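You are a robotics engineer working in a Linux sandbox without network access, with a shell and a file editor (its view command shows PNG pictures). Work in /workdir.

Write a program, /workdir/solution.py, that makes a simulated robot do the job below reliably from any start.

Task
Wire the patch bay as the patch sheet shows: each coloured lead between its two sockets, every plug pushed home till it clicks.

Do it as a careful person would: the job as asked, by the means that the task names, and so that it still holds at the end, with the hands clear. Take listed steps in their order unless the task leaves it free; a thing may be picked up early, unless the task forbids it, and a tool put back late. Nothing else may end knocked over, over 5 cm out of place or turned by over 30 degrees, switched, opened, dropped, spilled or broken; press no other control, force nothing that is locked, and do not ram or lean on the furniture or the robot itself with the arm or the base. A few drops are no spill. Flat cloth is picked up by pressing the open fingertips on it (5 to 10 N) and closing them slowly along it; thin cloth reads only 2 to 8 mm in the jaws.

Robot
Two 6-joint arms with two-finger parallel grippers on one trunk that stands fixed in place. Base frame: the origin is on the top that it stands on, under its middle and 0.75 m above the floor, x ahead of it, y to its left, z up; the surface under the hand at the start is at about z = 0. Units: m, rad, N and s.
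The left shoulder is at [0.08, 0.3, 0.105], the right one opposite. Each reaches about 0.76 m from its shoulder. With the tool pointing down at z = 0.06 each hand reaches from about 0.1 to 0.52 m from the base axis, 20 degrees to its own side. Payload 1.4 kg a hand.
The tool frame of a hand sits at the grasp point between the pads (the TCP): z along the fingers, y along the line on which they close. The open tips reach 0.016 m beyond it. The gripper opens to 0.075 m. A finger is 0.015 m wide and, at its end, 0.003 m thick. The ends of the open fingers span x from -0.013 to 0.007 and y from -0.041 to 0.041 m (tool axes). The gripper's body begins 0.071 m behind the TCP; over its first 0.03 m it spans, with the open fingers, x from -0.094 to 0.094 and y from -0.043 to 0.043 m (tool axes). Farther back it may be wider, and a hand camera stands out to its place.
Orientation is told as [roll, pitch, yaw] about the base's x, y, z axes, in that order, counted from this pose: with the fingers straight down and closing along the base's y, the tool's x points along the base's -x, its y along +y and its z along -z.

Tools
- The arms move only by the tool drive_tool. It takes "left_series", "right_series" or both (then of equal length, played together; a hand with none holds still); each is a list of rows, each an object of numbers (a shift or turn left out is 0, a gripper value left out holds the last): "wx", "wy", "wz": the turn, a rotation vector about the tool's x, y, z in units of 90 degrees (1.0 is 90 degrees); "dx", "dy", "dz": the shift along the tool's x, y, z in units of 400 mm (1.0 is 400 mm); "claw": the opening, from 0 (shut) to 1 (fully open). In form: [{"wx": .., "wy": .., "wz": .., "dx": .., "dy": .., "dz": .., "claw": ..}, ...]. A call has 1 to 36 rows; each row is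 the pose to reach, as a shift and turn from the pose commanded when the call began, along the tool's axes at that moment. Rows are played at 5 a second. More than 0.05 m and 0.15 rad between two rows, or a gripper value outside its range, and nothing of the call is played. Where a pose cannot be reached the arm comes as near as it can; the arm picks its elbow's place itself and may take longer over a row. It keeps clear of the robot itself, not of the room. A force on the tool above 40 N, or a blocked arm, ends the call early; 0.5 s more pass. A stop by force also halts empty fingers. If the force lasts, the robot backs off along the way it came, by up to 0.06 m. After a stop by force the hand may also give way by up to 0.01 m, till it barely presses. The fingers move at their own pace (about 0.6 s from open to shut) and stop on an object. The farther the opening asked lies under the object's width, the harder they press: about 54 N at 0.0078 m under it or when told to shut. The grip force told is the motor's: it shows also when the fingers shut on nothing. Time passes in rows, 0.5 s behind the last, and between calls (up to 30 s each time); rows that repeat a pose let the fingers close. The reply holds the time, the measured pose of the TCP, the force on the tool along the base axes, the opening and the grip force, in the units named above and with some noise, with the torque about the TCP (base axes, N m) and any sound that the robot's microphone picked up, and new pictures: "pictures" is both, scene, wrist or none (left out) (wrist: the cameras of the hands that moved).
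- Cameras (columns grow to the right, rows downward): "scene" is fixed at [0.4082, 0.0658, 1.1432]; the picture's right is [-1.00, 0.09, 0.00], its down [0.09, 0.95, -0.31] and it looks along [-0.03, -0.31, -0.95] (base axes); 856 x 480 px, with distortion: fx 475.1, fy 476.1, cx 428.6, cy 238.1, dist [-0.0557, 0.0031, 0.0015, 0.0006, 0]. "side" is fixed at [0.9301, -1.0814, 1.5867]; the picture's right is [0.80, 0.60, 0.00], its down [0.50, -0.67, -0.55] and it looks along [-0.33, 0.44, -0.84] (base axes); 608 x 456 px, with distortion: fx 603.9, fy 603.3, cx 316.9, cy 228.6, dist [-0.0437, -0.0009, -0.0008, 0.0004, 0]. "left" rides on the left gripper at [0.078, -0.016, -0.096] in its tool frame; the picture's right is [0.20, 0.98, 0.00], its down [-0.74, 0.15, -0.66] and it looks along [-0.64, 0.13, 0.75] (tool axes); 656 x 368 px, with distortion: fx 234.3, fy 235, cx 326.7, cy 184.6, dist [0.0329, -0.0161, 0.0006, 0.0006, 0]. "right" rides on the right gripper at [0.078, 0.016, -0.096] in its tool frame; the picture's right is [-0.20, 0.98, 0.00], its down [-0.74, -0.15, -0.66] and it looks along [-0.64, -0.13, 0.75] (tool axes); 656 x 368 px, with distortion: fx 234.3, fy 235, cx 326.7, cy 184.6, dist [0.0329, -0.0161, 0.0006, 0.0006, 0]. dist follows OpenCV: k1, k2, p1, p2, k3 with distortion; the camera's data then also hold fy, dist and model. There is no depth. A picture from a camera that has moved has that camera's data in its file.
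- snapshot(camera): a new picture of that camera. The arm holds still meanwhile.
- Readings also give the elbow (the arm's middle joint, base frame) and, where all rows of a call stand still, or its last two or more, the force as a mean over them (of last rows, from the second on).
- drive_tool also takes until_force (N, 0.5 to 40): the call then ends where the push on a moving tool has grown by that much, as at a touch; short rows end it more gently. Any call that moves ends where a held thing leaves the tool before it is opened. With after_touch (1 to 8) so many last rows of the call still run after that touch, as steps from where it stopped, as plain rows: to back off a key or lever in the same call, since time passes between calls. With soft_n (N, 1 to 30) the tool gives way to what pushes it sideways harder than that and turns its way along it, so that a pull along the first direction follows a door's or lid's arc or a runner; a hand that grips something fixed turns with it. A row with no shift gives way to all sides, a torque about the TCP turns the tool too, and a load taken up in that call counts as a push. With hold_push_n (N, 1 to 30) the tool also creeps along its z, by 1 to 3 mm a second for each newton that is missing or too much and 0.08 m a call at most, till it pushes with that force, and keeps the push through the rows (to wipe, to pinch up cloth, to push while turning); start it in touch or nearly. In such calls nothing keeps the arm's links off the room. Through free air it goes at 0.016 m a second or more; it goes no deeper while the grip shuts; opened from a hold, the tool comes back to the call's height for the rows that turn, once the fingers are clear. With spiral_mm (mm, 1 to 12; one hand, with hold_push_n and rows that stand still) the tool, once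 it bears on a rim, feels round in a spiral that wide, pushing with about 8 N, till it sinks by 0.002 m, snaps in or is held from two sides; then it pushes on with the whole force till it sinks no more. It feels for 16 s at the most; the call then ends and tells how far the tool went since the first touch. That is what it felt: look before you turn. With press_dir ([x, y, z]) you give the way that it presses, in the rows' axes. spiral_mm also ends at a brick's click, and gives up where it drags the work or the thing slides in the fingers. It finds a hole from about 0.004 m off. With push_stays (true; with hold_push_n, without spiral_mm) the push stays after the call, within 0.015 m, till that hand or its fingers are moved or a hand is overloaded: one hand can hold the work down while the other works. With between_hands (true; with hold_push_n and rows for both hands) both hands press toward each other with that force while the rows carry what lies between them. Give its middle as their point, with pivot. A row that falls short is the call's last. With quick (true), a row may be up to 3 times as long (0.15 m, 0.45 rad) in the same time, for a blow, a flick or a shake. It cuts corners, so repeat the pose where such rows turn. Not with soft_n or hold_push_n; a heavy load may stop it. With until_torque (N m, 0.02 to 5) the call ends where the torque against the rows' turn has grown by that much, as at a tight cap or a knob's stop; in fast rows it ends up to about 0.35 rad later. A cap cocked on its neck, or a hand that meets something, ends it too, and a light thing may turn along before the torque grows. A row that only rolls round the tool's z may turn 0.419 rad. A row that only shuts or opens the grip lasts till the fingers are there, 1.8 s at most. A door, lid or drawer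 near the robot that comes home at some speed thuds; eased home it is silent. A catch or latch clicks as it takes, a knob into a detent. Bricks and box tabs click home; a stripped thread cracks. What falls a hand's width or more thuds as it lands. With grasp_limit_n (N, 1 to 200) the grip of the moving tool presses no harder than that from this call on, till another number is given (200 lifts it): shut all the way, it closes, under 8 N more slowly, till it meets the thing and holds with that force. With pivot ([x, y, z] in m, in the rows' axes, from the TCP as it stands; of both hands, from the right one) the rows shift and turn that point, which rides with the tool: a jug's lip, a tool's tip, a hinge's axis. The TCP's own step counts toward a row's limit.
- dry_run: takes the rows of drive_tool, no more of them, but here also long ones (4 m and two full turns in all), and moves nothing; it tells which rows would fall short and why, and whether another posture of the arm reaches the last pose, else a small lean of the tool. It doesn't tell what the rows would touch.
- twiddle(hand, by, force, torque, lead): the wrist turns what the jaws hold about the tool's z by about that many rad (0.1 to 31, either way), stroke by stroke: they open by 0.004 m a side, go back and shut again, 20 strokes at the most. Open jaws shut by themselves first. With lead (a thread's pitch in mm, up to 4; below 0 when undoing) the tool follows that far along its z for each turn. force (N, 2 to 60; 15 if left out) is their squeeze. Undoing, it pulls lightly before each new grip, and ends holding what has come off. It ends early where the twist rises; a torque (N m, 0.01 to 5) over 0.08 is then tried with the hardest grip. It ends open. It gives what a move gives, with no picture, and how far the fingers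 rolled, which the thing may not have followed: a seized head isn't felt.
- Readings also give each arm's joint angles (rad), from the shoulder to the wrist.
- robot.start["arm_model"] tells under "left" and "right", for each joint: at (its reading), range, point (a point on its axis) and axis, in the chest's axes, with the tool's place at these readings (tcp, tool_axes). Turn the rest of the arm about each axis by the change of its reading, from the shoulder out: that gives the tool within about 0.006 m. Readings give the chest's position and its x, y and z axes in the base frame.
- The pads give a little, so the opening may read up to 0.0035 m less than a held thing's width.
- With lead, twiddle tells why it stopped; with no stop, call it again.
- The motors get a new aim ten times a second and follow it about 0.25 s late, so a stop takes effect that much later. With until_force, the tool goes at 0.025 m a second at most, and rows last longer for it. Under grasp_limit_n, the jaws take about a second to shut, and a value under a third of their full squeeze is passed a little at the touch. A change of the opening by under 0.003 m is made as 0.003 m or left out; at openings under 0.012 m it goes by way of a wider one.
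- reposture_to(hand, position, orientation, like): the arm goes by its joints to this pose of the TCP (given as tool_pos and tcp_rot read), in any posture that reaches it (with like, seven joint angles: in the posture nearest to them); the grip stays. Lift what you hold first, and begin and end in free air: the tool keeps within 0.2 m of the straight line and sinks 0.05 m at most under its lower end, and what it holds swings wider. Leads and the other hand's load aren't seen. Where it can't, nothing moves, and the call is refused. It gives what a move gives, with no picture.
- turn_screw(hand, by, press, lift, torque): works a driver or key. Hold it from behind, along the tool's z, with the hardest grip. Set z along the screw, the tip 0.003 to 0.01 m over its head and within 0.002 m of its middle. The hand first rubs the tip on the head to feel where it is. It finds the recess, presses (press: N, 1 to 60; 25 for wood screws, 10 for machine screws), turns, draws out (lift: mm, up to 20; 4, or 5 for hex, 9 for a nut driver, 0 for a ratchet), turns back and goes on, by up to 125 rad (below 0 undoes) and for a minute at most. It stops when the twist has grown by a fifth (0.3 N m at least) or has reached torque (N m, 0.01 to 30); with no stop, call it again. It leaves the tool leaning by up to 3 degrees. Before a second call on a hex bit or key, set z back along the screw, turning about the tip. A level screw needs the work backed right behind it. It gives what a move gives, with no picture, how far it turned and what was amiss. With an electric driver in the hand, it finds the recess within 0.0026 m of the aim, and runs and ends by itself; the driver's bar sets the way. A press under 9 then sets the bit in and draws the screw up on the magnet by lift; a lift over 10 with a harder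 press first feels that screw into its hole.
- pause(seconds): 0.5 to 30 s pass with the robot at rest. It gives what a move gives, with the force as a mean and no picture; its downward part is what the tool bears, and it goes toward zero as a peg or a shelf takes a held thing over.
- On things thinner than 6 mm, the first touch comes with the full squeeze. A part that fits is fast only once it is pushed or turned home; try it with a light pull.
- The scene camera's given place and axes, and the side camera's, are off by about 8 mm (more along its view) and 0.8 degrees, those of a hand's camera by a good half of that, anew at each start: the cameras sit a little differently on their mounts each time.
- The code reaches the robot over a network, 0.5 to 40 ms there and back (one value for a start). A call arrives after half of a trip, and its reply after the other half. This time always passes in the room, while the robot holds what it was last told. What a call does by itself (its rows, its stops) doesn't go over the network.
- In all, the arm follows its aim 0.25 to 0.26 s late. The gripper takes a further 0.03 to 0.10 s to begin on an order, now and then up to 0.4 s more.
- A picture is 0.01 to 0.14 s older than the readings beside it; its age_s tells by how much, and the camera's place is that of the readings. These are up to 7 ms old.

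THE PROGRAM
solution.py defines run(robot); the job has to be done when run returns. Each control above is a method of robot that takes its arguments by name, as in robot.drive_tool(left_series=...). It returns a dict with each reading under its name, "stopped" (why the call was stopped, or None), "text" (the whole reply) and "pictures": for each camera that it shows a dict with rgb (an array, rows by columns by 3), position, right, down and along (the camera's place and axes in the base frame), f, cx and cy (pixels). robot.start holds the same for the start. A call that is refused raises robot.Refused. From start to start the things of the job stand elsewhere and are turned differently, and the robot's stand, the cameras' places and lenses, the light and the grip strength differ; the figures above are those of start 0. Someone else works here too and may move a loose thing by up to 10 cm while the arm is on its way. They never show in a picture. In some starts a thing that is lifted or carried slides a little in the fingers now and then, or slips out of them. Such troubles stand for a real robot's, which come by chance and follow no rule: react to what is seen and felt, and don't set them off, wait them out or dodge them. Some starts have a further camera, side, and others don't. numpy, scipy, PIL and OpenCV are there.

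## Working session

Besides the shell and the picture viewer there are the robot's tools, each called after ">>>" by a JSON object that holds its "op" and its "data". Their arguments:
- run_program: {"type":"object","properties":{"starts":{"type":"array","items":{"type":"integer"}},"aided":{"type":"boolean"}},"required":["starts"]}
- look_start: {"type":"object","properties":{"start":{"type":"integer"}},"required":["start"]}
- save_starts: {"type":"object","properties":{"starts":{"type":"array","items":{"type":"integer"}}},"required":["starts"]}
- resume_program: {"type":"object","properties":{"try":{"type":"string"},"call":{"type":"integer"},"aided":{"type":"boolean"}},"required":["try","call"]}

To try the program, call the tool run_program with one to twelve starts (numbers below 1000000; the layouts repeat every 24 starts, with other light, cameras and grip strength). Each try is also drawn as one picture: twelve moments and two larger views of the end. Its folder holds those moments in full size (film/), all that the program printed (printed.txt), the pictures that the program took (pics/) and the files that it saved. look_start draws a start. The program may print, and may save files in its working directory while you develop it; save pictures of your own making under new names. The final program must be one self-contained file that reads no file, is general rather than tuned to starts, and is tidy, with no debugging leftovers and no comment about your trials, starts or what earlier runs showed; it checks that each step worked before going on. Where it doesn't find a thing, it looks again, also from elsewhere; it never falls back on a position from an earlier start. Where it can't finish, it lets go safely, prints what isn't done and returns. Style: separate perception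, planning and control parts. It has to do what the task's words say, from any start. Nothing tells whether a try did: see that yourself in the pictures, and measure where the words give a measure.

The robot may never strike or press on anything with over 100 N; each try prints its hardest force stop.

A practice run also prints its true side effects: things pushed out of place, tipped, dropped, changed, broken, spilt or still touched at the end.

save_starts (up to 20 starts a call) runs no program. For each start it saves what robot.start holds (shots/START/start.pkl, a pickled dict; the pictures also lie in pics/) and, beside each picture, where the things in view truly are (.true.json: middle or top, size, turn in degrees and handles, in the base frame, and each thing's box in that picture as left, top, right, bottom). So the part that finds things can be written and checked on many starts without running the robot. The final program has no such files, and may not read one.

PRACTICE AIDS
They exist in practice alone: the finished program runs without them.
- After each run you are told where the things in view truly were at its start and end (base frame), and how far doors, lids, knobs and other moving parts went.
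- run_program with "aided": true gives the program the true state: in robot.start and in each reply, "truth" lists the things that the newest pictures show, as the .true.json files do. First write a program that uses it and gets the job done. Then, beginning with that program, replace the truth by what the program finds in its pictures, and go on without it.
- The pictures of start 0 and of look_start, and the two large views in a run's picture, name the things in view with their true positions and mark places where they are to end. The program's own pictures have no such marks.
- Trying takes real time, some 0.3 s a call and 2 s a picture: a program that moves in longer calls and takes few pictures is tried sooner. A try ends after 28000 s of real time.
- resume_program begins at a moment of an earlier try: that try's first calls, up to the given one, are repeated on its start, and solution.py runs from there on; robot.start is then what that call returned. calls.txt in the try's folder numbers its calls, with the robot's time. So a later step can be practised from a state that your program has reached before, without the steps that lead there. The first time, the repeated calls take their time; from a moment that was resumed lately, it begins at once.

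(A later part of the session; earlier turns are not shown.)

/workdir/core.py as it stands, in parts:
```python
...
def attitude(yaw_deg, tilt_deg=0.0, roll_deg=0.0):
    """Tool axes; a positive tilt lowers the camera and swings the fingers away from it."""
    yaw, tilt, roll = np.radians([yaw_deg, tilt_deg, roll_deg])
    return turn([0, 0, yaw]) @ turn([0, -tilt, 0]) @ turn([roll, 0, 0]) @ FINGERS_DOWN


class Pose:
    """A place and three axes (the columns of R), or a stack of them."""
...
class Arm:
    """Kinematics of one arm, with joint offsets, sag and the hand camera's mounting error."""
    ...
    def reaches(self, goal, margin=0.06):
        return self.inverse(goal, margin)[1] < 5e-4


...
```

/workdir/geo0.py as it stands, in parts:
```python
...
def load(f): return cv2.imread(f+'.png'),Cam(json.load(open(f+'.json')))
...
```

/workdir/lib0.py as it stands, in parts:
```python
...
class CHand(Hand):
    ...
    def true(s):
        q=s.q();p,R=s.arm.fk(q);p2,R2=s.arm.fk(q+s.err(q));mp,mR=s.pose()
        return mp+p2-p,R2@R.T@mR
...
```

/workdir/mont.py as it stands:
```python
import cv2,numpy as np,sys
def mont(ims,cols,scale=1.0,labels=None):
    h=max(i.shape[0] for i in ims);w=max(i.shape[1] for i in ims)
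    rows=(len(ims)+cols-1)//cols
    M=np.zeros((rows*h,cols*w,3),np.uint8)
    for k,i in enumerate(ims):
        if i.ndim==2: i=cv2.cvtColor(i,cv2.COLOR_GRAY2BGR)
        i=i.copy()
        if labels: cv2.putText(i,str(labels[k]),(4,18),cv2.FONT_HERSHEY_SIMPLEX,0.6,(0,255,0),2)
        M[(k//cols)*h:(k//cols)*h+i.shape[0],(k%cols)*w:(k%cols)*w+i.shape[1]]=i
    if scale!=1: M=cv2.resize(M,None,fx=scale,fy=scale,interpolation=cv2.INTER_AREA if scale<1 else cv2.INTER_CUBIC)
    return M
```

```bash
cd /workdir && cat dev.py e10.py build.py vw.py vz.py
```

```text
# ---- development harness (not part of the final program)
import pickle, time, os, copy
np.set_printoptions(precision=4,suppress=True,linewidth=170)
KEYS=('clock','left_','right_','chest ')
def extra(r): return ' | '.join(l for l in r['text'].split('\n') if not l.startswith(KEYS) and 'joints allow' not in l)
LOG=[];STATE={};TAG=['']
def say(*a):
    with open('trace.txt','a') as f: print(*a,file=f)
def tag(t): TAG[0]=t
def dump(): pickle.dump(LOG,open('log.pkl','wb'))
def axis(t):
    y=np.radians(t['yaw']);k=np.radians(t['tilt'])
    return np.array([-np.sin(y)*np.sin(k),np.cos(y)*np.sin(k),-np.cos(k)])
def plugs_of(r,col): return [(np.array(t['centre']),axis(t)) for t in r.get('truth',[]) if t['name']==col+' jack plug']
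def ypr(R):
    a=Rotation.from_matrix(R@FINGERS_DOWN).as_euler('ZYX',degrees=True);return np.array([a[0],-a[1],a[2]]).round(1)
_play=Hand.play
def play(self,readings,claw,**o):
    t=time.time();ok=_play(self,readings,claw,**o);r=self.reply
    LOG.append(dict(r,tag=TAG[0],side=self.side,cmd=(self.command.p,self.command.R),cal=(self.arm.offsets.copy(),self.arm.mount.copy()),state=copy.deepcopy(STATE)))
    P=self.pose
    say(f"{len(LOG)-1} [{TAG[0]}] t={r['clock']:.1f} p={(P.p*1000).round(1)} {ypr(P.R)} e={((self.reading.p-self.command.p)*1000).round(1)} {np.degrees(rotvec_of(self.reading.R@self.command.R.T)).round(1)} F={self.read('force')} w={self.width} g={self.read('grasp_force')} {extra(r)[:200]}".replace('stopped in row','STOP').replace("the force on the tool changed by as much as was asked; the commanded pose now lies on the row's line, as far along as the tool got",''))
    return ok
Hand.play=play
def inhand(h,col,quiet=False):
    P=h.pose;L=sorted(plugs_of(h.reply,col),key=lambda t:norm(t[0]-P.p));c,d=L[0]
    co,do=P.to_own(c),P.R.T@d
    if not quiet: say('     inhand',(co*1000).round(1),do.round(2),'theta',np.degrees(np.arctan2(do[0],do[2])).round(1),'tip',((c+.0385*d)*1000).round(0),*[f"other c={(a*1000).round(0)} d={b.round(2)}" for a,b in L[1:]])
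    return co,do
def showplugs(h,col): say('     ',col,*[f"c={(a*1000).round(0)} d={b.round(2)}" for a,b in plugs_of(h.reply,col)])
def resume(robot,run,call):
    """state after call number `call` (1-based) of the run whose log holds all calls"""
    L=pickle.load(open(f'/workdir/runs/{run}/log.pkl','rb'));LOG.extend(L[:call+1])
    now=robot.start;h=Hand.__new__(Hand);h.robot=robot;h.side='right';h.arm=Arm(L[0],'right');h.reply=now
    r=L[call];h.command=Pose(*r['cmd']);h.arm.offsets,h.arm.mount=r['cal'];STATE.update(r['state'])
    say('resumed',now['clock'],r['clock'])
    if 'truth' not in now or not now['truth']: h.reply=dict(now,truth=r.get('truth',[]))
    return h
def getbay(): return Pose(*STATE['bay'])
def dev_calibrate(robot,h):
    bay,_=find_plate(View(robot.start['pictures']['scene']),Pose([0.3,-0.25,BAY_HEIGHT]),0.2,range(-30,31,3))
    S=[];tag('cal')
    h.move(Pose([0.30,h.pose.p[1],0.13],attitude(0,5)))
    for x,y,z,yaw,tilt,roll in ((0.02,0,0.14,0,5,0),(0.02,-0.07,0.11,40,5,0),(-0.01,-0.05,0.09,0,20,15),(-0.01,0.05,0.09,0,20,-15),(0.02,0.07,0.11,-40,5,0)):
        h.move(Pose(bay.p*[1,1,0]+[x,y,z],attitude(yaw,tilt,roll)),rest=1,pictures='wrist',claw=1)
        v=h.view();f=survey_sockets(v,bay)
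        if f:
            S.append((v.angles,v.told,v,*f));b2,e=calibrate(h.arm,bay,S)
            say('   n',len(f[0]),b2.p,round(e,2),np.degrees(h.arm.offsets).round(1),(h.arm.mount[:3]*1e3).round(1),np.degrees(h.arm.mount[3:]).round(1))
    STATE['bay']=(b2.p,b2.R)
    return b2
def run(robot):
    if 'arm_model' in robot.start and robot.start['clock']==0: LOG.append(dict(robot.start,tag='start'))
    try: main(robot)
    finally: dump()
def tr(h,col):
    P=h.pose;T=sorted([t for t in h.reply.get('truth',[]) if t['name']==col+' jack plug'],key=lambda t:norm(np.array(t['centre'])-P.p))
    if T: say('     own',(P.to_own(T[0]['centre'])*1000).round(1),*[f"c={(np.array(t['centre'])*1000).round(0)} yaw={t['yaw']} tilt={t['tilt']}" for t in T])
    return [np.array(t['centre']) for t in T]
def true_plugs(r,col):
    out=[];T=r.get('truth',[])
    K=[np.array(t['corners']) for t in T if t['name']==col+' patch lead']
    for t in T:
        if t['name']!=col+' jack plug': continue
        c=np.array(t['centre']);d=axis(t)
        if K:
            k=K[0][np.argmin(abs(norm(K[0]-c)-0.0385))]
            if abs(norm(k-c)-0.0385)<0.003:
                e=unit(c-k);tl=np.radians(t['tilt']);d=np.append(unit(e[:2])*np.sin(tl),-np.cos(tl)) if norm(e[:2])>1e-6 else e
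        out.append((c,d))
    return out
def tp(h,col):
    P=h.pose;L=sorted(true_plugs(h.reply,col),key=lambda t:norm(t[0]-P.p))
    if L:
        c,d=L[0];do=P.R.T@d
        say('     own',(P.to_own(c)*1000).round(1),'theta',np.degrees(np.arctan2(do[0],do[2])).round(0),'dy',do[1].round(2),'tip',((c+.0385*d)*1000).round(0),*[f"| c={(a*1000).round(0)} d={b.round(2)}" for a,b in L])
    return L
def around(d,yaw,theta):
    """tool axes with d at theta from z in the x-z plane, camera azimuth near that of yaw"""
    y=attitude(yaw)[:,1];y=unit(y-(y@d)*d);x=np.cross(y,d)
    return np.column_stack([x,y,d])@turn([0,-np.radians(theta),0])
PADP=np.array([-0.002,0,0.011])
def held(h,col):
    c,d=tp(h,col)[0];P=h.pose;do=P.R.T@d;th=np.arctan2(do[0],do[2]);return P.to_own(c),th
def dirof(th): return np.array([np.sin(th),0,np.cos(th)])
def insert(h,col,s,yaw):
    c,th=held(h,col);tip=c+0.0385*dirof(th);R=attitude(yaw,np.degrees(th))
    tag('hover');h.move(Pose.placing(tip,s+[0,0,0.007],R),step=0.02,rest=1,pictures='wrist');c,d=tp(h,col)[0]
    t=c+0.0385*(h.pose.R@dirof(th));e=s-t;e[2]=0
    tag('peck');h.move(h.aim.shifted(e),h.aim.shifted(e+[0,0,-0.005-(t[2]-s[2])]),step=0.004,rest=1,pictures='wrist');c,d=tp(h,col)[0]
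    if c[2]>0.0815:
        tag('spiral');h.move(rest=4,hold_push_n=6,spiral_mm=5,press_dir=(h.command.R.T@-UP).tolist(),pictures='wrist');c,d=tp(h,col)[0];say(extra(h.reply))
        h.command=h.reading
    for k in range(5):
        tag('push');h.move(h.aim.shifted([0,0,-0.016 if k<2 else -0.008]),step=0.005,rest=1,pictures='wrist');tp(h,col)
        if 'snap' in h.reply['text']: break
    tag('relax');h.move(h.pose.shifted([0,0,-0.002]))
    h.move(claw=0.3,rest=1,pictures='wrist')
def lead(h,bay,col,o,i,side,yaw1,T0):
    c,d=max(true_plugs(T0,col),key=lambda t:-side*t[0][1])
    g=c-0.012*d;yaw=np.degrees(np.arctan2(-d[1],-d[0]));R=attitude(yaw,-10)
    tag(col+' over');h.move(Pose([0.33,h.pose.p[1],0.24],attitude(0,22)),Pose([max(g[0],0.3),g[1],0.23],attitude(0,22)),Pose.placing(PADP,g+[0,0,0.07],R),claw=0.45,pictures='wrist')
    h.move(Pose.placing(PADP,g+[0,0,0.012],R),rest=1,pictures='wrist')
    tag('down');h.move(Pose.placing(PADP,g+[0,0,-0.012],R),step=0.003,until_force=4)
    tag('grip');h.move(h.aim.shifted([0,0,0.001]),claw=0,rest=5,grasp_limit_n=20,pictures='wrist');held(h,col)
    wall=bay.to_world([BAY_HALF[0],0.008,-0.018]);R=attitude(0,35)
    tag('carry');h.move(Pose([g[0]+0.02,g[1],0.09],attitude(yaw/2,0)),Pose([0.38,g[1],0.2],attitude(0,20)),Pose([0.39,wall[1],0.2],attitude(0,20)),step=0.03,pictures='wrist');c,th=held(h,col)
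    tip=c+0.0385*dirof(th);L=norm(tip-PADP)
    tag('wall');h.move(Pose.placing(tip,wall+[0.012,0,0.05],R),Pose.placing(tip,wall+[0.006,0,0],R),step=0.03,pictures='wrist');held(h,col)
    h.move(claw=0,grasp_limit_n=1,rest=2)
    e0=np.pi/2-th+np.radians(35);way=[]
    for k in np.linspace(0,1,5):
        e=e0+(np.radians(90)-e0)*k;way.append(Pose.placing(PADP,wall+[0.0032-0.006*min(1,3*k),0,0]+L*np.array([np.cos(e),0,np.sin(e)]),attitude(0,35-13*k)))
    tag('arc');h.move(*way,step=0.007,rest=1,pictures='wrist');held(h,col)
    tag('back');h.move(h.pose.shifted([0.004,0,0]),claw=0,grasp_limit_n=200,rest=2,pictures='wrist');c,th=held(h,col)
    tip=c+0.0385*dirof(th);R=attitude(yaw1,np.degrees(th));s=bay.to_world(SOCKETS[o]);f=attitude(yaw1)@[-1,0,0]
    tag('carry');h.move(Pose([0.37,wall[1],0.2],attitude(0,20)),Pose.placing(tip,s+0.10*f+[0,0,0.09],R),Pose.placing(tip,s+[0,0,0.085],R),step=0.025,rest=2,pictures='wrist')
    insert(h,col,s,yaw1)
    tag('leave');A=h.aim;h.move(A@Pose([0,0,-0.06]),Pose((A@Pose([0,0,-0.06])).p+[0,0,0.11],attitude(yaw1,25)),step=0.025,pictures='both');tp(h,col)
    y2=min(true_plugs(h.reply,col),key=lambda t:-norm(t[0]-s-[0,0,0.009]))[0][1]
    tag('look');h.move(Pose([0.39,y2,0.235],attitude(0,22)))
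    h.move(Pose([0.39,y2+0.04,0.14],attitude(-35,0)),pictures='wrist')
    h.move(Pose([0.39,y2-0.04,0.14],attitude(35,0)),pictures='wrist')
    c,d=max(true_plugs(h.reply,col),key=lambda t:norm(t[0]-s-[0,0,0.009]));say('second',c,d)
    lean=np.degrees(np.arctan2(d[0],-d[2]));R=attitude(0,lean-8);G=Pose.placing(PADP+[0,0,-0.003],c-0.012*d,R)
    tag('near');h.move(G.shifted([0.05,0,0.02]),claw=0.45,pictures='wrist');tp(h,col)
    h.move(G.shifted([0.02,0,0.003]),step=0.015,pictures='wrist');tp(h,col)
    h.move(G,step=0.01,rest=1,pictures='both');tp(h,col)
    tag('grip');h.move(claw=0,rest=3,grasp_limit_n=200,pictures='wrist');c,th=held(h,col)
    if abs(h.width-0.0128)>0.002: raise Trouble('grip')
    tip=c+0.0385*dirof(th);R=attitude(0,np.degrees(th));s=bay.to_world(SOCKETS[6+i]);t=h.pose.to_world(tip)
    way=[[t[0],t[1],0.058]]+([[0.355,t[1],0.058],[0.355,s[1],0.058]] if abs(t[1]-s[1])>0.04 else [])+[s+[0,0,0.012]]
    tag('carry');h.move(*[Pose.placing(tip,np.array(w),R) for w in way],step=0.02,pictures='wrist')
    insert(h,col,s,0)
    tag('leave');A=h.aim;h.move(A.shifted([0.03,0,0.01]),Pose(A.p+[0.07,0,0.05],attitude(0,0)),Pose(A.p+[0.08,0,0.16],attitude(0,22)),step=0.025,pictures='both');tp(h,col)
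JOBS=[('yellow',0,1,1,0),('blue',2,0,1,0),('white',5,4,-1,0),('purple',4,5,-1,-25),('orange',3,3,-1,0)]
def main(robot):
    h=Hand(robot,'right');dev_calibrate(robot,h);bay=Pose([0.290,-0.2905,0.045])
    l=Hand(robot,'left');l.move(Pose([0.33,0.36,0.15],attitude(0,0)))
    for j in JOBS[:3]:
        lead(h,bay,*j,robot.start);dump();robot.snapshot(camera='side');LOG.append(dict(LOG[-1]))
import glob,sys
src=''.join(open(f).read() for f in sorted(glob.glob('/workdir/src/[0-9]*.py')))
open('/workdir/core.py','w').write(src.rstrip()+'\n')
if len(sys.argv)>1:
    open('/workdir/solution.py','w').write((src+''.join(open('/workdir/'+f).read()+'\n' for f in sys.argv[1:] if f!='final')).rstrip()+'\n')
import sys,pickle,glob
from mont import *
from geo0 import Cam
def crop(p,at=(0.29,-0.33,0.06),half=0.2,size=(656,368)):
    c=Cam(p);u,v=c.proj([at])[0];r=half*p['f']/np.linalg.norm(np.array(at)-c.p);s=size[0]/2/r
    M=np.array([[s,0,size[0]/2-s*u],[0,s,size[1]/2-s*v]])
    return cv2.warpAffine(p['rgb'][...,::-1],M,size,flags=cv2.INTER_CUBIC)
def gam(i): return (255*(i/255.)**0.7).astype(np.uint8)
if __name__=='__main__':
    d=sys.argv[1];L=pickle.load(open(d+'/log.pkl','rb'));ims=[];lab=[]
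    for k in sys.argv[2:]:
        k=int(k);r=L[k]
        for n,p in r['pictures'].items():
            ims.append(gam(p['rgb'][...,::-1] if n in('right','left') else crop(p,r['right_tool_pos'])));lab.append(f"{k} {r['tag']}")
    cv2.imwrite('v/a.png',mont(ims,3 if len(ims)>4 else 2,0.8 if len(ims)>4 else 1,lab))
import sys,pickle
from mont import *
def gam(i): return (255*(i/255.)**0.7).astype(np.uint8)
d=sys.argv[1];L=pickle.load(open(d+'/log.pkl','rb'));ims=[];lab=[]
for k in sys.argv[2:]:
    r=L[int(k)];p=r['pictures']['right']
    ims.append(cv2.resize(gam(p['rgb'][60:190,275:375,::-1]),None,fx=4,fy=4,interpolation=cv2.INTER_CUBIC));lab.append(f"{k} {r['tag']}")
cv2.imwrite('v/a.png',mont(ims,4,1,lab))
```

```bash
cd /workdir && cat src/20_bay.py; ls src
```

```text
# =============================================================================
# Perception: the bay
# =============================================================================

BAY_HEIGHT = 0.045
BAY_HALF = np.array([0.050, 0.1335])
SOCKETS = np.array([[(row - 0.5) * 0.038, (column - 2.5) * 0.043, 0.0]
                    for row in range(2) for column in range(6)])


def plate_look(points):
    """Rough brightness of the bay's top at points in its own frame, without the lettering."""
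    x, y = points[..., 0], points[..., 1]
    look = np.where(x < -0.0325, 1.25, np.where((x > 0.033) & (x < 0.048), 0.3, 1.0))
    radius = norm(points[..., None, :] - SOCKETS).min(axis=-1)
    look = look * np.interp(radius * 1000, [3.2, 3.6, 4.4, 4.8, 8.7, 9.3], [0, 0.9, 0.9, 0, 0, 1])
    return np.where((abs(x) < BAY_HALF[0]) & (abs(y) < BAY_HALF[1]), look, 0.0).astype(np.float32)


def local_contrast(image, valid, fine, coarse):
    """Band-pass with its amplitude evened out, so that shade and glare count little."""
    def blur(values, sigma):
        return cv2.GaussianBlur(values * valid, (0, 0), sigma) / (cv2.GaussianBlur(valid, (0, 0), sigma) + 1e-3)
    band = blur(image, fine) - blur(image, coarse)
    return band / np.sqrt(blur(band * band, coarse) + 0.005) * valid


def find_plate(view, guess, reach, turns_deg):
    """The bay's pose as this view has it, searched for round a guess, and how well it matches."""
    cell = 0.0015
    half = BAY_HALF + 0.012
    look = plate_look(plane_grid(*half, cell))
    look = local_contrast(look, np.ones_like(look), 1.0, 5.0)
    grid = plane_grid(*(half + reach), cell)
    best = (-1.0, guess)
    for angle in np.radians(turns_deg):
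        pose = Pose(guess.p, turn([0, 0, angle]) @ guess.R)
        pixels = view.project(pose.to_world(grid))
        seen = local_contrast(sample_image(view.grey, pixels), np.floor(sample_image(view.open, pixels) + 1e-3), 1.0, 5.0)
        score, cells = peak_of(cv2.matchTemplate(seen, look, cv2.TM_CCORR) / np.sum(look * look))
        if score > best[0]:
            best = (score, Pose(pose.to_world(np.append(cells * cell, 0)), pose.R))
    return best[1], best[0]


def spot_sockets(view, bay, reach, which=range(len(SOCKETS))):
    """Numbers and pixels of the empty sockets that show within reach of where they are expected."""
    cell, half = 0.0004, 0.0116
    look = cv2.GaussianBlur(plate_look(plane_grid(half, half, cell) + SOCKETS[2]), (0, 0), 1.3)
    grid = plane_grid(half + reach, half + reach, cell)
    numbers, pixels = [], []
    for number in which:
        patch = view.sample(view.grey, bay.to_world(grid + SOCKETS[number]))
        score, cells = peak_of(cv2.matchTemplate(patch, look, cv2.TM_CCOEFF_NORMED))
        place = SOCKETS[number] + np.append(cells * cell, 0)
        disc = bay.to_world(plane_grid(0.009, 0.009, 0.003) + place)
        if score > 0.6 and np.abs(cells).max() * cell < reach - cell and view.sample(view.open, disc).min() > 0.9:
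            numbers.append(number)
            pixels.append(view.project(bay.to_world(place)))
    return np.array(numbers, int), np.array(pixels).reshape(-1, 2)


def fit_camera(view, points, pixels, slack, turn_slack):
    """The camera pose near the view's own that brings the points to the pixels, and their errors."""
    scale = np.repeat([slack, turn_slack], 3)

    def errors(step):
        return view.project(points, view.pose.nudged(step * scale)) - pixels
    step = least_squares(lambda s: np.append(errors(s) / 0.3, s), np.zeros(6), loss="soft_l1").x
    return view.pose.nudged(step * scale), norm(errors(step))


def survey_sockets(view, bay):
    """Numbers and pixels of the sockets in a view whose pose may be off by centimetres."""
    seen, score = find_plate(view, bay, 0.04, [-3, 0, 3])
    told = view.pose
    view.pose = bay @ seen.inverse() @ told
    for reach in (0.008, 0.004, 0.002):
        numbers, pixels = spot_sockets(view, bay, reach)
        if len(numbers) < 4:
            break
        view.pose, errors = fit_camera(view, bay.to_world(SOCKETS[numbers]), pixels, 0.01, 0.05)
        numbers, pixels = numbers[errors < 0.6], pixels[errors < 0.6]
    view.pose = told
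    return (numbers, pixels) if score > 0.2 and len(numbers) >= 5 else None


10_geometry.py
20_bay.py
50_arm.py
70_hand.py
```

View /workdir/start0/pics/000_scene.png

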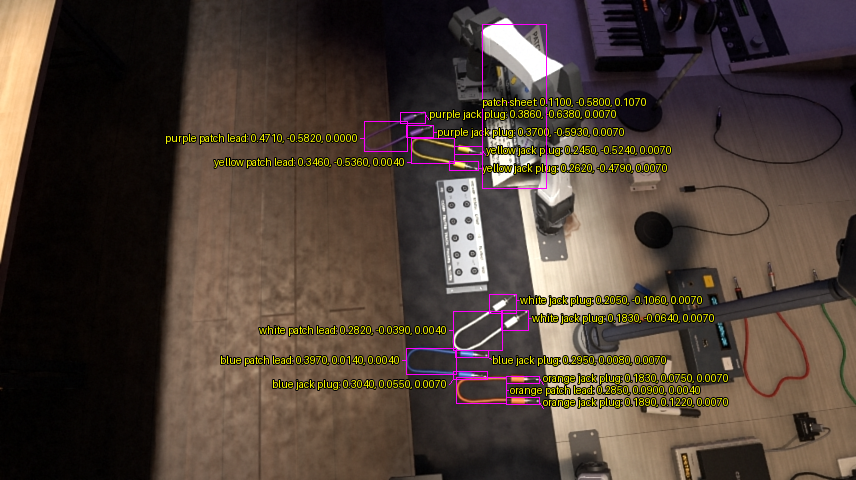

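View /workdir/start0/pics/000_side.png

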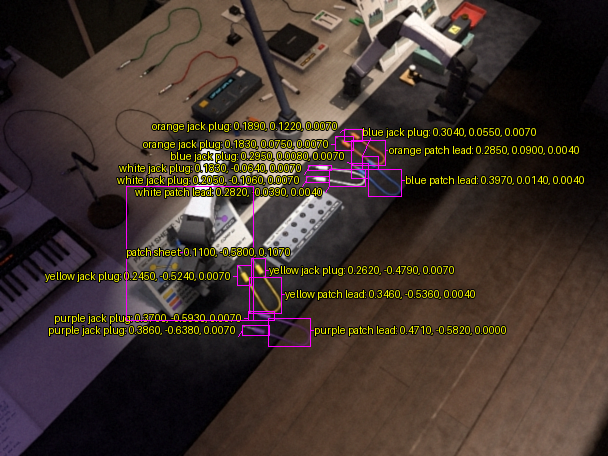

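```bash
cd /workdir && cat runs/012_start0/trace.txt | cut -c1-230 | tail -90; ls runs/012_start0 runs/012_start0/film
```

```text
1 [cal] t=1.7 p=[ 299.5 -626.5  131.9] [ 0.3  5.  -0.3] e=[-0.4  1.1  1.9] [-0.4  0.   0.3] F=[-3.1, 3.2, -2.8] w=0.075 g=0.0 
2 [cal] t=4.4 p=[ 313.5 -305.6  141. ] [0.2 5.2 0.4] e=[1.6 0.4 1.1] [ 0.4 -0.2  0.3] F=[1.9, 0.2, 1.1] w=0.075 g=0.0 
   n 7 [ 0.2847 -0.2906  0.045 ] 0.17 [ 0.   0.1  0.1 -0.6 -0.1 -0.5] [-0.5 -0.7  1.2] [-0.  0.  0.]
3 [cal] t=6.5 p=[ 310.9 -375.8  110.6] [39.9  4.9 -0.2] e=[-1.1  0.2  0.6] [-0.3 -0.  -0.1] F=[0.7, -0.7, 0.0] w=0.075 g=0.1 
   n 9 [ 0.2885 -0.2909  0.045 ] 0.18 [-0.   0.   0.1 -0.6 -0.  -1.1] [1.1 1.6 3.9] [-0.3  0.1 -0. ]
4 [cal] t=8.7 p=[ 281.6 -356.1   89.9] [ 0.4 19.7 15. ] e=[-0.4 -0.1 -0.1] [-0.   0.3  0.4] F=[0.3, 0.0, 0.0] w=0.075 g=0.0 
   n 11 [ 0.2913 -0.2889  0.045 ] 0.31 [-0.  -0.2 -0.2 -0.6 -0.3 -0.8] [1.9 0.7 5.9] [-0.3 -0.  -0.1]
5 [cal] t=10.6 p=[ 279.3 -255.2   88.2] [  0.1  19.8 -14.9] e=[-2.7  0.8 -1.9] [0.1 0.2 0.2] F=[-2.2, -2.3, -2.0] w=0.075 g=0.2 
   n 11 [ 0.2931 -0.2917  0.045 ] 0.33 [-0.  -0.1 -1.1 -0.1  0.2 -1.1] [-0.1 -0.9  8.4] [-0.1  0.5  0.3]
6 [cal] t=12.8 p=[ 310.4 -235.   110. ] [-39.9   5.2  -0.1] e=[-1.6  1.  -0.1] [-0.3 -0.1  0.1] F=[-2.5, 0.6, -1.5] w=0.075 g=0.0 
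   n 7 [ 0.2944 -0.2921  0.045 ] 0.38 [-0.  -0.1 -1.1 -0.1  0.2 -1. ] [-0.6 -1.   9.4] [-0.1  0.5  0.3]
7 [cal] t=14.2 p=[332.9 360.  150.1] [-0.1 -0.   0.1] e=[2.9 0.  0.1] [ 0.1  0.  -0.1] F=[2.4, 0.4, 0.2] w=0.075 g=0.0 
8 [yellow over] t=18.7 p=[ 255.6 -527.2   90.6] [-20.1  -9.9   0.1] e=[-0.6  1.   2.4] [ 0.1 -0.1  0.2] F=[-2.1, 1.8, -0.8] w=0.0333 g=0.0 
9 [yellow over] t=19.9 p=[ 254.5 -528.    34. ] [-20.1  -9.7   0.1] e=[-1.8  0.2  3.7] [ 0.  -0.3  0.2] F=[0.9, -0.5, -0.3] w=0.0333 g=0.1 
10 [down] t=21.8 p=[ 255.5 -528.9   22.1] [-20.3  -9.9   0.1] e=[-0.7 -0.6 -0.1] [ 0.1 -0.1  0.1] F=[0.5, -0.2, 0.3] w=0.0333 g=0.2 STOP 7 (right hand): 
11 [grip] t=23.5 p=[ 255.2 -529.1   22.2] [-20.5 -10.1  -0.1] e=[-1.1 -0.8 -1. ] [-0.   0.1 -0.1] F=[1.0, -1.3, 0.6] w=0.0131 g=14.3 
     own [ 9.2  3.1 17.1] theta 80.0 dy -0.0 tip [ 209. -509.    7.] | c=[ 245. -522.    7.] d=[-0.94  0.35 -0.  ] | c=[ 262. -479.    7.] d=[-0.94  0.35 -0.  ]
12 [carry] t=27.7 p=[ 389.5 -282.4  198.2] [ 0.1 19.3  0.3] e=[-0.5  0.1 -1.8] [0.2 0.7 0.2] F=[-3.0, -0.1, -3.0] w=0.0131 g=15.9 
     own [ 9.3  1.4 12.8] theta 80.0 dy 0.0 tip [ 351. -281.  164.] | c=[ 385. -281.  183.] d=[-0.87  0.   -0.48] | c=[ 492. -212.   12.] d=[-0.13  0.24 -0.96]
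13 [wall] t=29.3 p=[ 372.2 -284.9   68.7] [-0.1 34.6  0.1] e=[-1.5 -1.  -1.2] [ 0.1  0.4 -0.1] F=[-0.3, 0.9, 1.2] w=0.0131 g=16.3 
     own [ 9.3  0.8 11.4] theta 80.0 dy -0.0 tip [ 344. -284.   27.] | c=[ 371. -284.   54.] d=[-0.71  0.   -0.71] | c=[ 455. -264. -112.] d=[ 0.    0.21 -0.98]
14 [wall] t=30.4 p=[ 372.  -284.2   67.4] [ 0.1 34.6  0.1] e=[-1.7 -0.4 -2.5] [0.1 0.4 0.2] F=[-1.5, -0.6, -0.8] w=0.0135 g=5.7 
15 [arc] t=33.0 p=[ 342.6 -283.2   88.6] [-0.  25.  -0.1] e=[11.7 -0.7  2.3] [-0.1 -3.  -0. ] F=[1.3, 0.5, -1.0] w=0.0137 g=3.5 
     own [ 6.2  1.2 16.5] theta 25.0 dy 0.0 tip [ 344. -282.   32.] | c=[ 344. -282.   71.] d=[ 0.  0. -1.] | c=[ 456. -251.  -69.] d=[ 0.06  0.03 -1.  ]
16 [back] t=34.1 p=[ 344.3 -282.9   87.4] [ 0.1 25.  -0.1] e=[-2.4  0.3 -1.2] [-0.   0.   0.1] F=[0.2, 0.7, -0.5] w=0.0127 g=53.9 
     own [ 6.7  0.9 16.1] theta 25.0 dy 0.0 tip [ 345. -282.   32.] | c=[ 345. -282.   70.] d=[ 0.  0. -1.] | c=[ 458. -226.  -63.] d=[ 0.08  0.19 -0.98]
17 [carry] t=38.1 p=[ 269.4 -400.2  185.4] [-0.2 24.6 -0. ] e=[-0.9 -1.3 -0.5] [-0.   0.4 -0.3] F=[0.8, 0.0, 0.4] w=0.0127 g=54.1 
     own [ 6.7  0.3 18.3] theta 26.0 dy 0.0 tip [ 270. -400.  128.] | c=[ 271. -400.  166.] d=[-0.02  0.   -1.  ] | c=[ 347. -380.   38.] d=[-0.03  0.1  -0.99]
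18 [hover] t=39.6 p=[ 268.5 -398.6  108.7] [-0.1 25.  -0.2] e=[-0.7 -0.3 -1.3] [-0.1  0.6 -0.1] F=[0.9, -0.2, 0.3] w=0.0127 g=54.0 
     own [ 7.   0.7 18.5] theta 25.0 dy 0.0 tip [ 270. -398.   50.] | c=[ 270. -398.   89.] d=[ 0.  0. -1.] | c=[ 347. -372.   37.] d=[-0.19  0.2  -0.96]
19 [peck] t=41.2 p=[ 270.9 -398.5   99.1] [ 0.  25.3 -0.2] e=[ 0.3 -0.3 -0.4] [-0.1  0.3 -0. ] F=[0.4, -0.3, -0.3] w=0.0127 g=54.2 
     own [ 7.1  0.5 17.7] theta 25.0 dy 0.0 tip [ 272. -398.   42.] | c=[ 272. -398.   80.] d=[ 0.  0. -1.] | c=[ 347. -372.   37.] d=[-0.19  0.2  -0.96]
20 [push] t=42.7 p=[ 270.3 -398.9   86.4] [-0.1 25.3 -0.2] e=[-0.3 -0.7  2.9] [-0.2  0.4 -0.2] F=[-0.6, -0.7, 3.2] w=0.0127 g=53.9 
     own [ 7.6  1.  17.8] theta 26.0 dy 0.0 tip [ 270. -398.   29.] | c=[ 271. -398.   67.] d=[-0.02  0.   -1.  ] | c=[ 347. -370.   37.] d=[-0.23  0.23 -0.95]
21 [push] t=44.3 p=[ 269.3 -398.9   82.1] [ 0.1 26.1 -0.7] e=[-1.  -0.8 14.5] [-0.6 -0.6 -0.3] F=[-3.6, 1.1, 14.1] w=0.0127 g=54.0 
     own [ 6.5  2.1 16.9] theta 26.0 dy 0.01 tip [ 271. -397.   26.] | c=[ 271. -397.   64.] d=[ 0.  0. -1.] | c=[ 347. -369.   37.] d=[-0.24  0.24 -0.94]
22 [push] t=45.5 p=[ 269.8 -399.    72.1] [-0.2 25.9 -0.5] e=[-0.3 -0.8 12.6] [-0.4 -0.3 -0.4] F=[-3.8, 1.4, 13.9] w=0.0127 g=54.2 heard: snap
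     own [ 6.9  2.1 16.8] theta 26.0 dy 0.01 tip [ 271. -397.   16.] | c=[ 271. -397.   54.] d=[ 0.  0. -1.] | c=[ 347. -366.   36.] d=[-0.31  0.29 -0.91]
23 [relax] t=46.2 p=[ 269.2 -399.6   72.4] [-0.4 25.9 -0.6] e=[-0.6 -0.6  2.3] [-0.1  0.  -0.2] F=[1.0, -0.8, 1.7] w=0.0127 g=54.0 
24 [relax] t=47.4 p=[ 268.5 -399.2   71.5] [-0.4 25.8 -0.5] e=[-1.3 -0.2  1.4] [ 0.   0.1 -0.2] F=[1.1, -0.3, 0.9] w=0.0226 g=0.0 
25 [leave] t=49.5 p=[ 244.6 -397.5  232.3] [-0.2 25.1 -0.1] e=[ 1.   0.9 -1.8] [-0.1 -0.1 -0.2] F=[-1.3, 0.8, -2.4] w=0.0226 g=0.0 
     own [ 51.6   0.8 172.8] theta 25.0 dy 0.0 tip [ 271. -397.   16.] | c=[ 271. -397.   54.] d=[ 0.  0. -1.] | c=[ 349. -369.   35.] d=[ 0.19 -0.38 -0.91]
26 [look] t=50.9 p=[ 392.8 -366.2  230.6] [ 0.4 22.1  0.1] e=[ 2.7  2.8 -4.4] [ 0.1 -0.1  0.4] F=[-2.6, -0.6, -3.1] w=0.0226 g=0.1 
27 [look] t=52.6 p=[ 389.9 -329.5  142. ] [-34.8   0.4   0.2] e=[-0.1 -0.5  1.9] [-0.1 -0.4  0.2] F=[-0.8, -0.7, 0.1] w=0.0226 g=0.1 
28 [look] t=55.2 p=[ 390.8 -407.2  137.4] [34.8 -0.4  0.2] e=[ 0.7  1.8 -2.6] [-0.1  0.4 -0.2] F=[1.0, 0.0, 0.5] w=0.0226 g=0.0 
second [ 0.349 -0.369  0.035] [ 0.189  -0.378  -0.9063]
29 [near] t=56.9 p=[ 393.1 -364.9   71.7] [0.1 3.5 0.1] e=[-1.2 -0.4 -2. ] [0.1 0.3 0.1] F=[4.4, -1.6, -0.6] w=0.0336 g=0.1 
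     own [ 35.9 -14.1  43.6] theta -34.0 dy -0.56 tip [ 379. -401.    1.] | c=[ 360. -379.   26.] d=[ 0.51 -0.56 -0.66] | c=[ 271. -397.   54.] d=[ 0.  0. -1.]
30 [near] t=58.0 p=[ 364.2 -362.9   55.5] [-0.2  3.5  0. ] e=[-0.1  1.6 -1.2] [ 0.   0.3 -0.2] F=[3.1, 0.7, -0.1] w=0.0336 g=0.1 
     own [ 12.1 -69.2  33.8] theta -25.0 dy -0.81 tip [ 364. -463.    1.] | c=[ 354. -432.   21.] d=[ 0.27 -0.81 -0.52] | c=[ 271. -397.   54.] d=[ 0.  0. -1.]
31 [near] t=59.4 p=[ 350.3 -363.7   53.4] [ 0.1  4.7 -0.2] e=[ 6.1  0.8 -0.3] [-0.2 -0.9  0.1] F=[0.1, 0.0, 0.5] w=0.0336 g=0.0 
     own [-14.  -61.2  33.9] theta -40.0 dy -0.66 tip [ 387. -450.    1.] | c=[ 367. -425.   21.] d=[ 0.53 -0.66 -0.53] | c=[ 271. -397.   54.] d=[ 0.  0. -1.]
32 [grip] t=61.0 p=[ 349.9 -363.6   53.2] [ 0.1  4.7 -0.2] e=[ 5.7  0.9 -0.5] [-0.2 -0.9  0.1] F=[1.1, -0.3, 0.5] w=0.0 g=41.4 
     own [-13.4 -46.3  33.6] theta -39.0 dy -0.68 tip [ 385. -436.    1.] | c=[ 366. -410.   21.] d=[ 0.5  -0.68 -0.53] | c=[ 271. -397.   54.] d=[ 0.  0. -1.]
runs/012_start0:
calls.txt
film
film.png
log.pkl
pics
printed.txt
solution.py
trace.txt

runs/012_start0/film:
00_0s.png
01_6s.png
02_13s.png
03_19s.png
04_28s.png
05_33s.png
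06_38s.png
07_44s.png
08_50s.png
09_55s.png
10_59s.png
11_61s.png
```

```bash
cd /workdir && cat t2.py | head -40; python3 - <<'E'
import pickle,json,glob
import numpy as np
from core import *
np.set_printoptions(precision=3,suppress=True,linewidth=200)
s=pickle.load(open('shots/0/start.pkl','rb'))
a=Arm(s,'right');print(a.low,a.high,a.points,a.axes,a.tool.p)
print(glob.glob('shots/0/*'),glob.glob('shots/0/*/*'))
T=json.load(open(glob.glob('shots/0/**/*scene*.true.json',recursive=True)[0]));print(json.dumps(T)[:1500])
E
```

```text
from core import *
import pickle
np.set_printoptions(precision=4,suppress=True,linewidth=160)
st=pickle.load(open('shots/0/start.pkl','rb'));arm=Arm(st,'right')
tilts=np.arange(-40,80,2)
def row(x,y,z,yaws):
    s=''
    for yaw in yaws:
        G=Pose(np.tile([x,y,z],(len(tilts),1)),[attitude(yaw,t) for t in tilts]);ok=arm.reaches(G,0.03)
        s+=f' {yaw}:[{tilts[ok].min() if ok.any() else "-":>3},{tilts[ok].max() if ok.any() else "-":>3}]'
    print(x,y,z,s)
for x in (0.37,0.21):
  for y in (-0.48,-0.40,-0.29,-0.18,-0.10):
    for z in (0.05,0.11): row(x,y,z,(-110,-90,-75,-60,-45,45,60,75,90,110))
for y in (-0.40,-0.31,-0.27,-0.18):
    for z in (0.07,0.11): row(0.268,y,z,(-60,-40,-20,0,20,40,60))
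[-2.583 -1.536  0.035 -1.536  0.035 -2.059] [3.019 2.059 3.054 1.536 3.107 2.059] [[ 0.06  -0.3    0.064]
 [ 0.069 -0.318  0.105]
 [ 0.114 -0.403  0.351]
 [ 0.231 -0.626  0.357]
 [ 0.25  -0.662  0.284]
 [ 0.232 -0.627  0.248]] [[ 0.     0.     1.   ]
 [ 0.885  0.466  0.   ]
 [ 0.885  0.466  0.   ]
 [ 0.885  0.466  0.   ]
 [-0.466  0.885 -0.013]
 [-0.004 -0.017 -1.   ]] [ 0.187 -0.629  0.117]
['shots/0/start.pkl', 'shots/0/pics'] ['shots/0/pics/000_scene.png', 'shots/0/pics/000_left.json', 'shots/0/pics/000_left.png', 'shots/0/pics/000_side.true.json', 'shots/0/pics/000_scene.json', 'shots/0/pics/000_scene.true.json', 'shots/0/pics/000_right.true.json', 'shots/0/pics/000_right.png', 'shots/0/pics/000_left.true.json', 'shots/0/pics/000_side.json', 'shots/0/pics/000_right.json', 'shots/0/pics/000_side.png']
{"time_s": 0.0, "things": [{"name": "purple patch lead", "centre": [0.471, -0.582, 0.0], "corners": [[0.406, -0.58, 0.007], [0.422, -0.626, 0.007], [0.52, -0.586, -0.007], [0.506, -0.551, -0.003]], "top_z": 0.007, "box": [364, 121, 407, 151]}, {"name": "purple jack plug", "centre": [0.386, -0.638, 0.007], "size": [0.014, 0.014, 0.077], "yaw": 109.0, "tilt": 90, "foot_top_z": [-0.001, 0.015], "box": [400, 112, 425, 123]}, {"name": "purple jack plug", "centre": [0.37, -0.593, 0.007], "size": [0.014, 0.014, 0.077], "yaw": 109.0, "tilt": 90, "foot_top_z": [-0.001, 0.015], "box": [406, 125, 433, 137]}, {"name": "yellow patch lead", "centre": [0.346, -0.536, 0.004], "corners": [[0.28, -0.537, 0.007], [0.382, -0.57, 0.003], [0.395, -0.54, 0.003], [0.297, -0.492, 0.007]], "top_z": 0.007, "box": [411, 138, 454, 163]}, {"name": "yellow jack plug", "centre": [0.245, -0.524, 0.007], "size": [0.014, 0.014, 0.077], "yaw": 69.0, "tilt": 90, "foot_top_z": [0.0, 0.014], "box": [454, 146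, 482, 154]}, {"name": "yellow jack plug", "centre": [0.262, -0.479, 0.007], "size": [0.014, 0.014, 0.077], "yaw": 70.0, "tilt": 90, "foot_top_z": [0.0, 0.014], "box": [449, 161, 478, 170]}, {"name": "white patch lead", "centre": [0.282, -0.039, 0.004], "corners": [[0.216, -0.046, 0.007], [0.238, -0.088, 0.007], [0.332, -0.035, 0.003], [0.323, -0.006, 0.003]], "top_z": 0.007, "box": [453, 311, 502, 350]}, {"name": "white jack plug", "centre": [0.205, -0.106, 0.007], "size": [0.014, 0.014, 0.077], "yaw": 118.0, 
```

```bash
cd /workdir && cat > t4.py <<'E'
import pickle,json,glob
import numpy as np
from core import *
np.set_printoptions(precision=3,suppress=True,linewidth=200)
s=pickle.load(open('shots/0/start.pkl','rb'))
a=Arm(s,'right')
tilts=np.arange(-44,1,2)
yaws=np.arange(-110,111,10)
print('            ',*[f'{y:4d}' for y in yaws])
for x,y in [(0.2,-0.5),(0.27,-0.5),(0.35,-0.5),(0.27,-0.6),(0.37,-0.62),(0.2,-0.1),(0.27,-0.1),(0.35,-0.1),(0.17,0),(0.27,0),(0.37,0),(0.17,0.1),(0.27,0.1),(0.37,0.1),(0.19,-0.3),(0.38,-0.3)]:
    out=[]
    for yaw in yaws:
        G=Pose(np.tile([x,y,0.014],(len(tilts),1)),[attitude(yaw,t) for t in tilts]);ok=a.reaches(G,0.04)
        out.append(f'{tilts[ok].min():4d}' if ok.any() else '   .')
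    print(f'{x:5.2f} {y:6.2f}',*out)
E
python3 t4.py
```

```text
             -110 -100  -90  -80  -70  -60  -50  -40  -30  -20  -10    0   10   20   30   40   50   60   70   80   90  100  110
 0.20  -0.50  -44  -44  -42  -40  -38  -36  -36  -38  -40  -42  -44  -44  -44  -44  -44  -44  -44  -44  -44  -44    .    .    .
 0.27  -0.50  -44  -44  -38  -34  -32  -30  -30  -28  -30  -32  -34  -38  -42  -44  -44  -44  -44  -44  -44  -44  -44    .    .
 0.35  -0.50  -44  -40  -32  -28  -24  -22  -20  -20  -18  -20  -22  -24  -26  -32  -40  -44  -44  -44  -44  -44  -44    .    .
 0.27  -0.60  -30  -24  -20  -18  -18  -16  -16  -18  -18  -20  -24  -30  -36  -44  -44  -44  -44  -44  -44    .    .    .    .
 0.37  -0.62  -16  -10   -8   -6   -4   -4   -4   -4   -4   -4   -6   -8  -12  -16  -28  -44  -44  -44  -44  -44    .    .    .
 0.20  -0.10    .    .    .  -44  -44  -44  -44  -44  -44  -44  -44  -44  -44  -42  -40  -38  -36  -36  -38  -40  -42  -44  -44
 0.27  -0.10    .    .  -44  -44  -44  -44  -44  -44  -44  -44  -42  -38  -34  -32  -30  -28  -30  -30  -32  -34  -38  -44  -44
 0.35  -0.10    .    .  -44  -44  -44  -44  -44  -44  -40  -32  -26  -24  -22  -20  -18  -18  -20  -22  -24  -28  -32  -40  -44
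 0.17   0.00    .    .    .    .    .  -44  -44  -44  -44  -44  -44  -44  -42  -36  -30  -28  -26  -24  -24  -24  -26  -28  -30
 0.27   0.00    .    .    .    .  -44  -44  -44  -44  -44  -44  -36  -30  -24  -20  -18  -18  -16  -16  -18  -18  -20  -24  -30
 0.37   0.00    .    .    .  -44  -44  -44  -44  -44  -30  -20  -14  -10   -8   -6   -6   -6   -6   -6   -8   -8  -12  -14  -22
 0.17   0.10    .    .    .    .    .    .  -44  -44  -44  -44  -44  -36  -24  -18  -14  -12  -10  -10   -8   -8  -10  -10  -12
 0.27   0.10    .    .    .    .    .  -44  -44  -44  -44  -36  -20  -12   -8   -6   -4   -2   -2   -2   -2   -2   -4   -4   -6
 0.37   0.10    .    .    .    .  -44  -44  -44  -24    .    .    .    .    .    .    .    .    .    .    .    .    .    .    .
 0.19  -0.30  -44  -44  -44  -44  -44  -44  -44  -44  -44  -44  -44  -44  -44  -44  -44  -44  -44  -44  -44  -44  -44  -44  -44
 0.38  -0.30  -44  -44  -44  -44  -44  -42  -36  -30  -28  -26  -24  -24  -24  -26  -28  -30  -36  -42  -44  -44  -44  -44  -44
```

```bash
cd /workdir && grep -h -i -B3 -A4 "spiral" runs/0{05,07,08,09,10,11}*/trace.txt | cut -c1-330 | head -90; ls runs/005_start0 runs/006_start15
```

```text
[touch] t=23.7 p=[ 0.3023 -0.3524  0.0952] err=[-0.3  0.4  0.7] rerr=[-0.1  0.4 -0.2] F=[-0.1, 0.4, 0.9] w=0.0127 g=54.3 real=5.3 
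    yellow [0.294, -0.406, 0.083] 65.0 5
    yellow [0.311, -0.356, 0.084] 64.0 1
[spiral] t=42.9 p=[ 0.3166 -0.3555  0.0875] err=[14.  -2.7 -7. ] rerr=[ -0.6 -11.5   0. ] F=[-0.7, 1.0, 5.2] w=0.0127 g=54.6 real=50.6 right hand out of reach, approached as far as the arm can: row 11 (row 11: joint 3 at its end (1 is at the shoulder); short by 0.0 m and 0.0 rad) | the right tool went since the first touch: [0.0
    yellow [0.29, -0.405, 0.083] 66.0 9
    yellow [0.329, -0.359, 0.083] 65.0 14
   inhand [-2.3  3.4 14.3] [ 1.   -0.03  0.04] theta 88.0
[open] t=44.2 p=[ 0.3    -0.3546  0.0532] err=[-16.6   0.9 -34.3] rerr=[0.5 7.9 0.1] F=[-2.2, 1.4, 3.4] w=0.0268 g=0.1 real=3.3 
runs/005_start0:
calls.txt
film
film.png
log.pkl
pics
printed.txt
solution.py
trace.txt

runs/006_start15:
calls.txt
film
film.png
log.pkl
pics
printed.txt
solution.py
trace.txt
```

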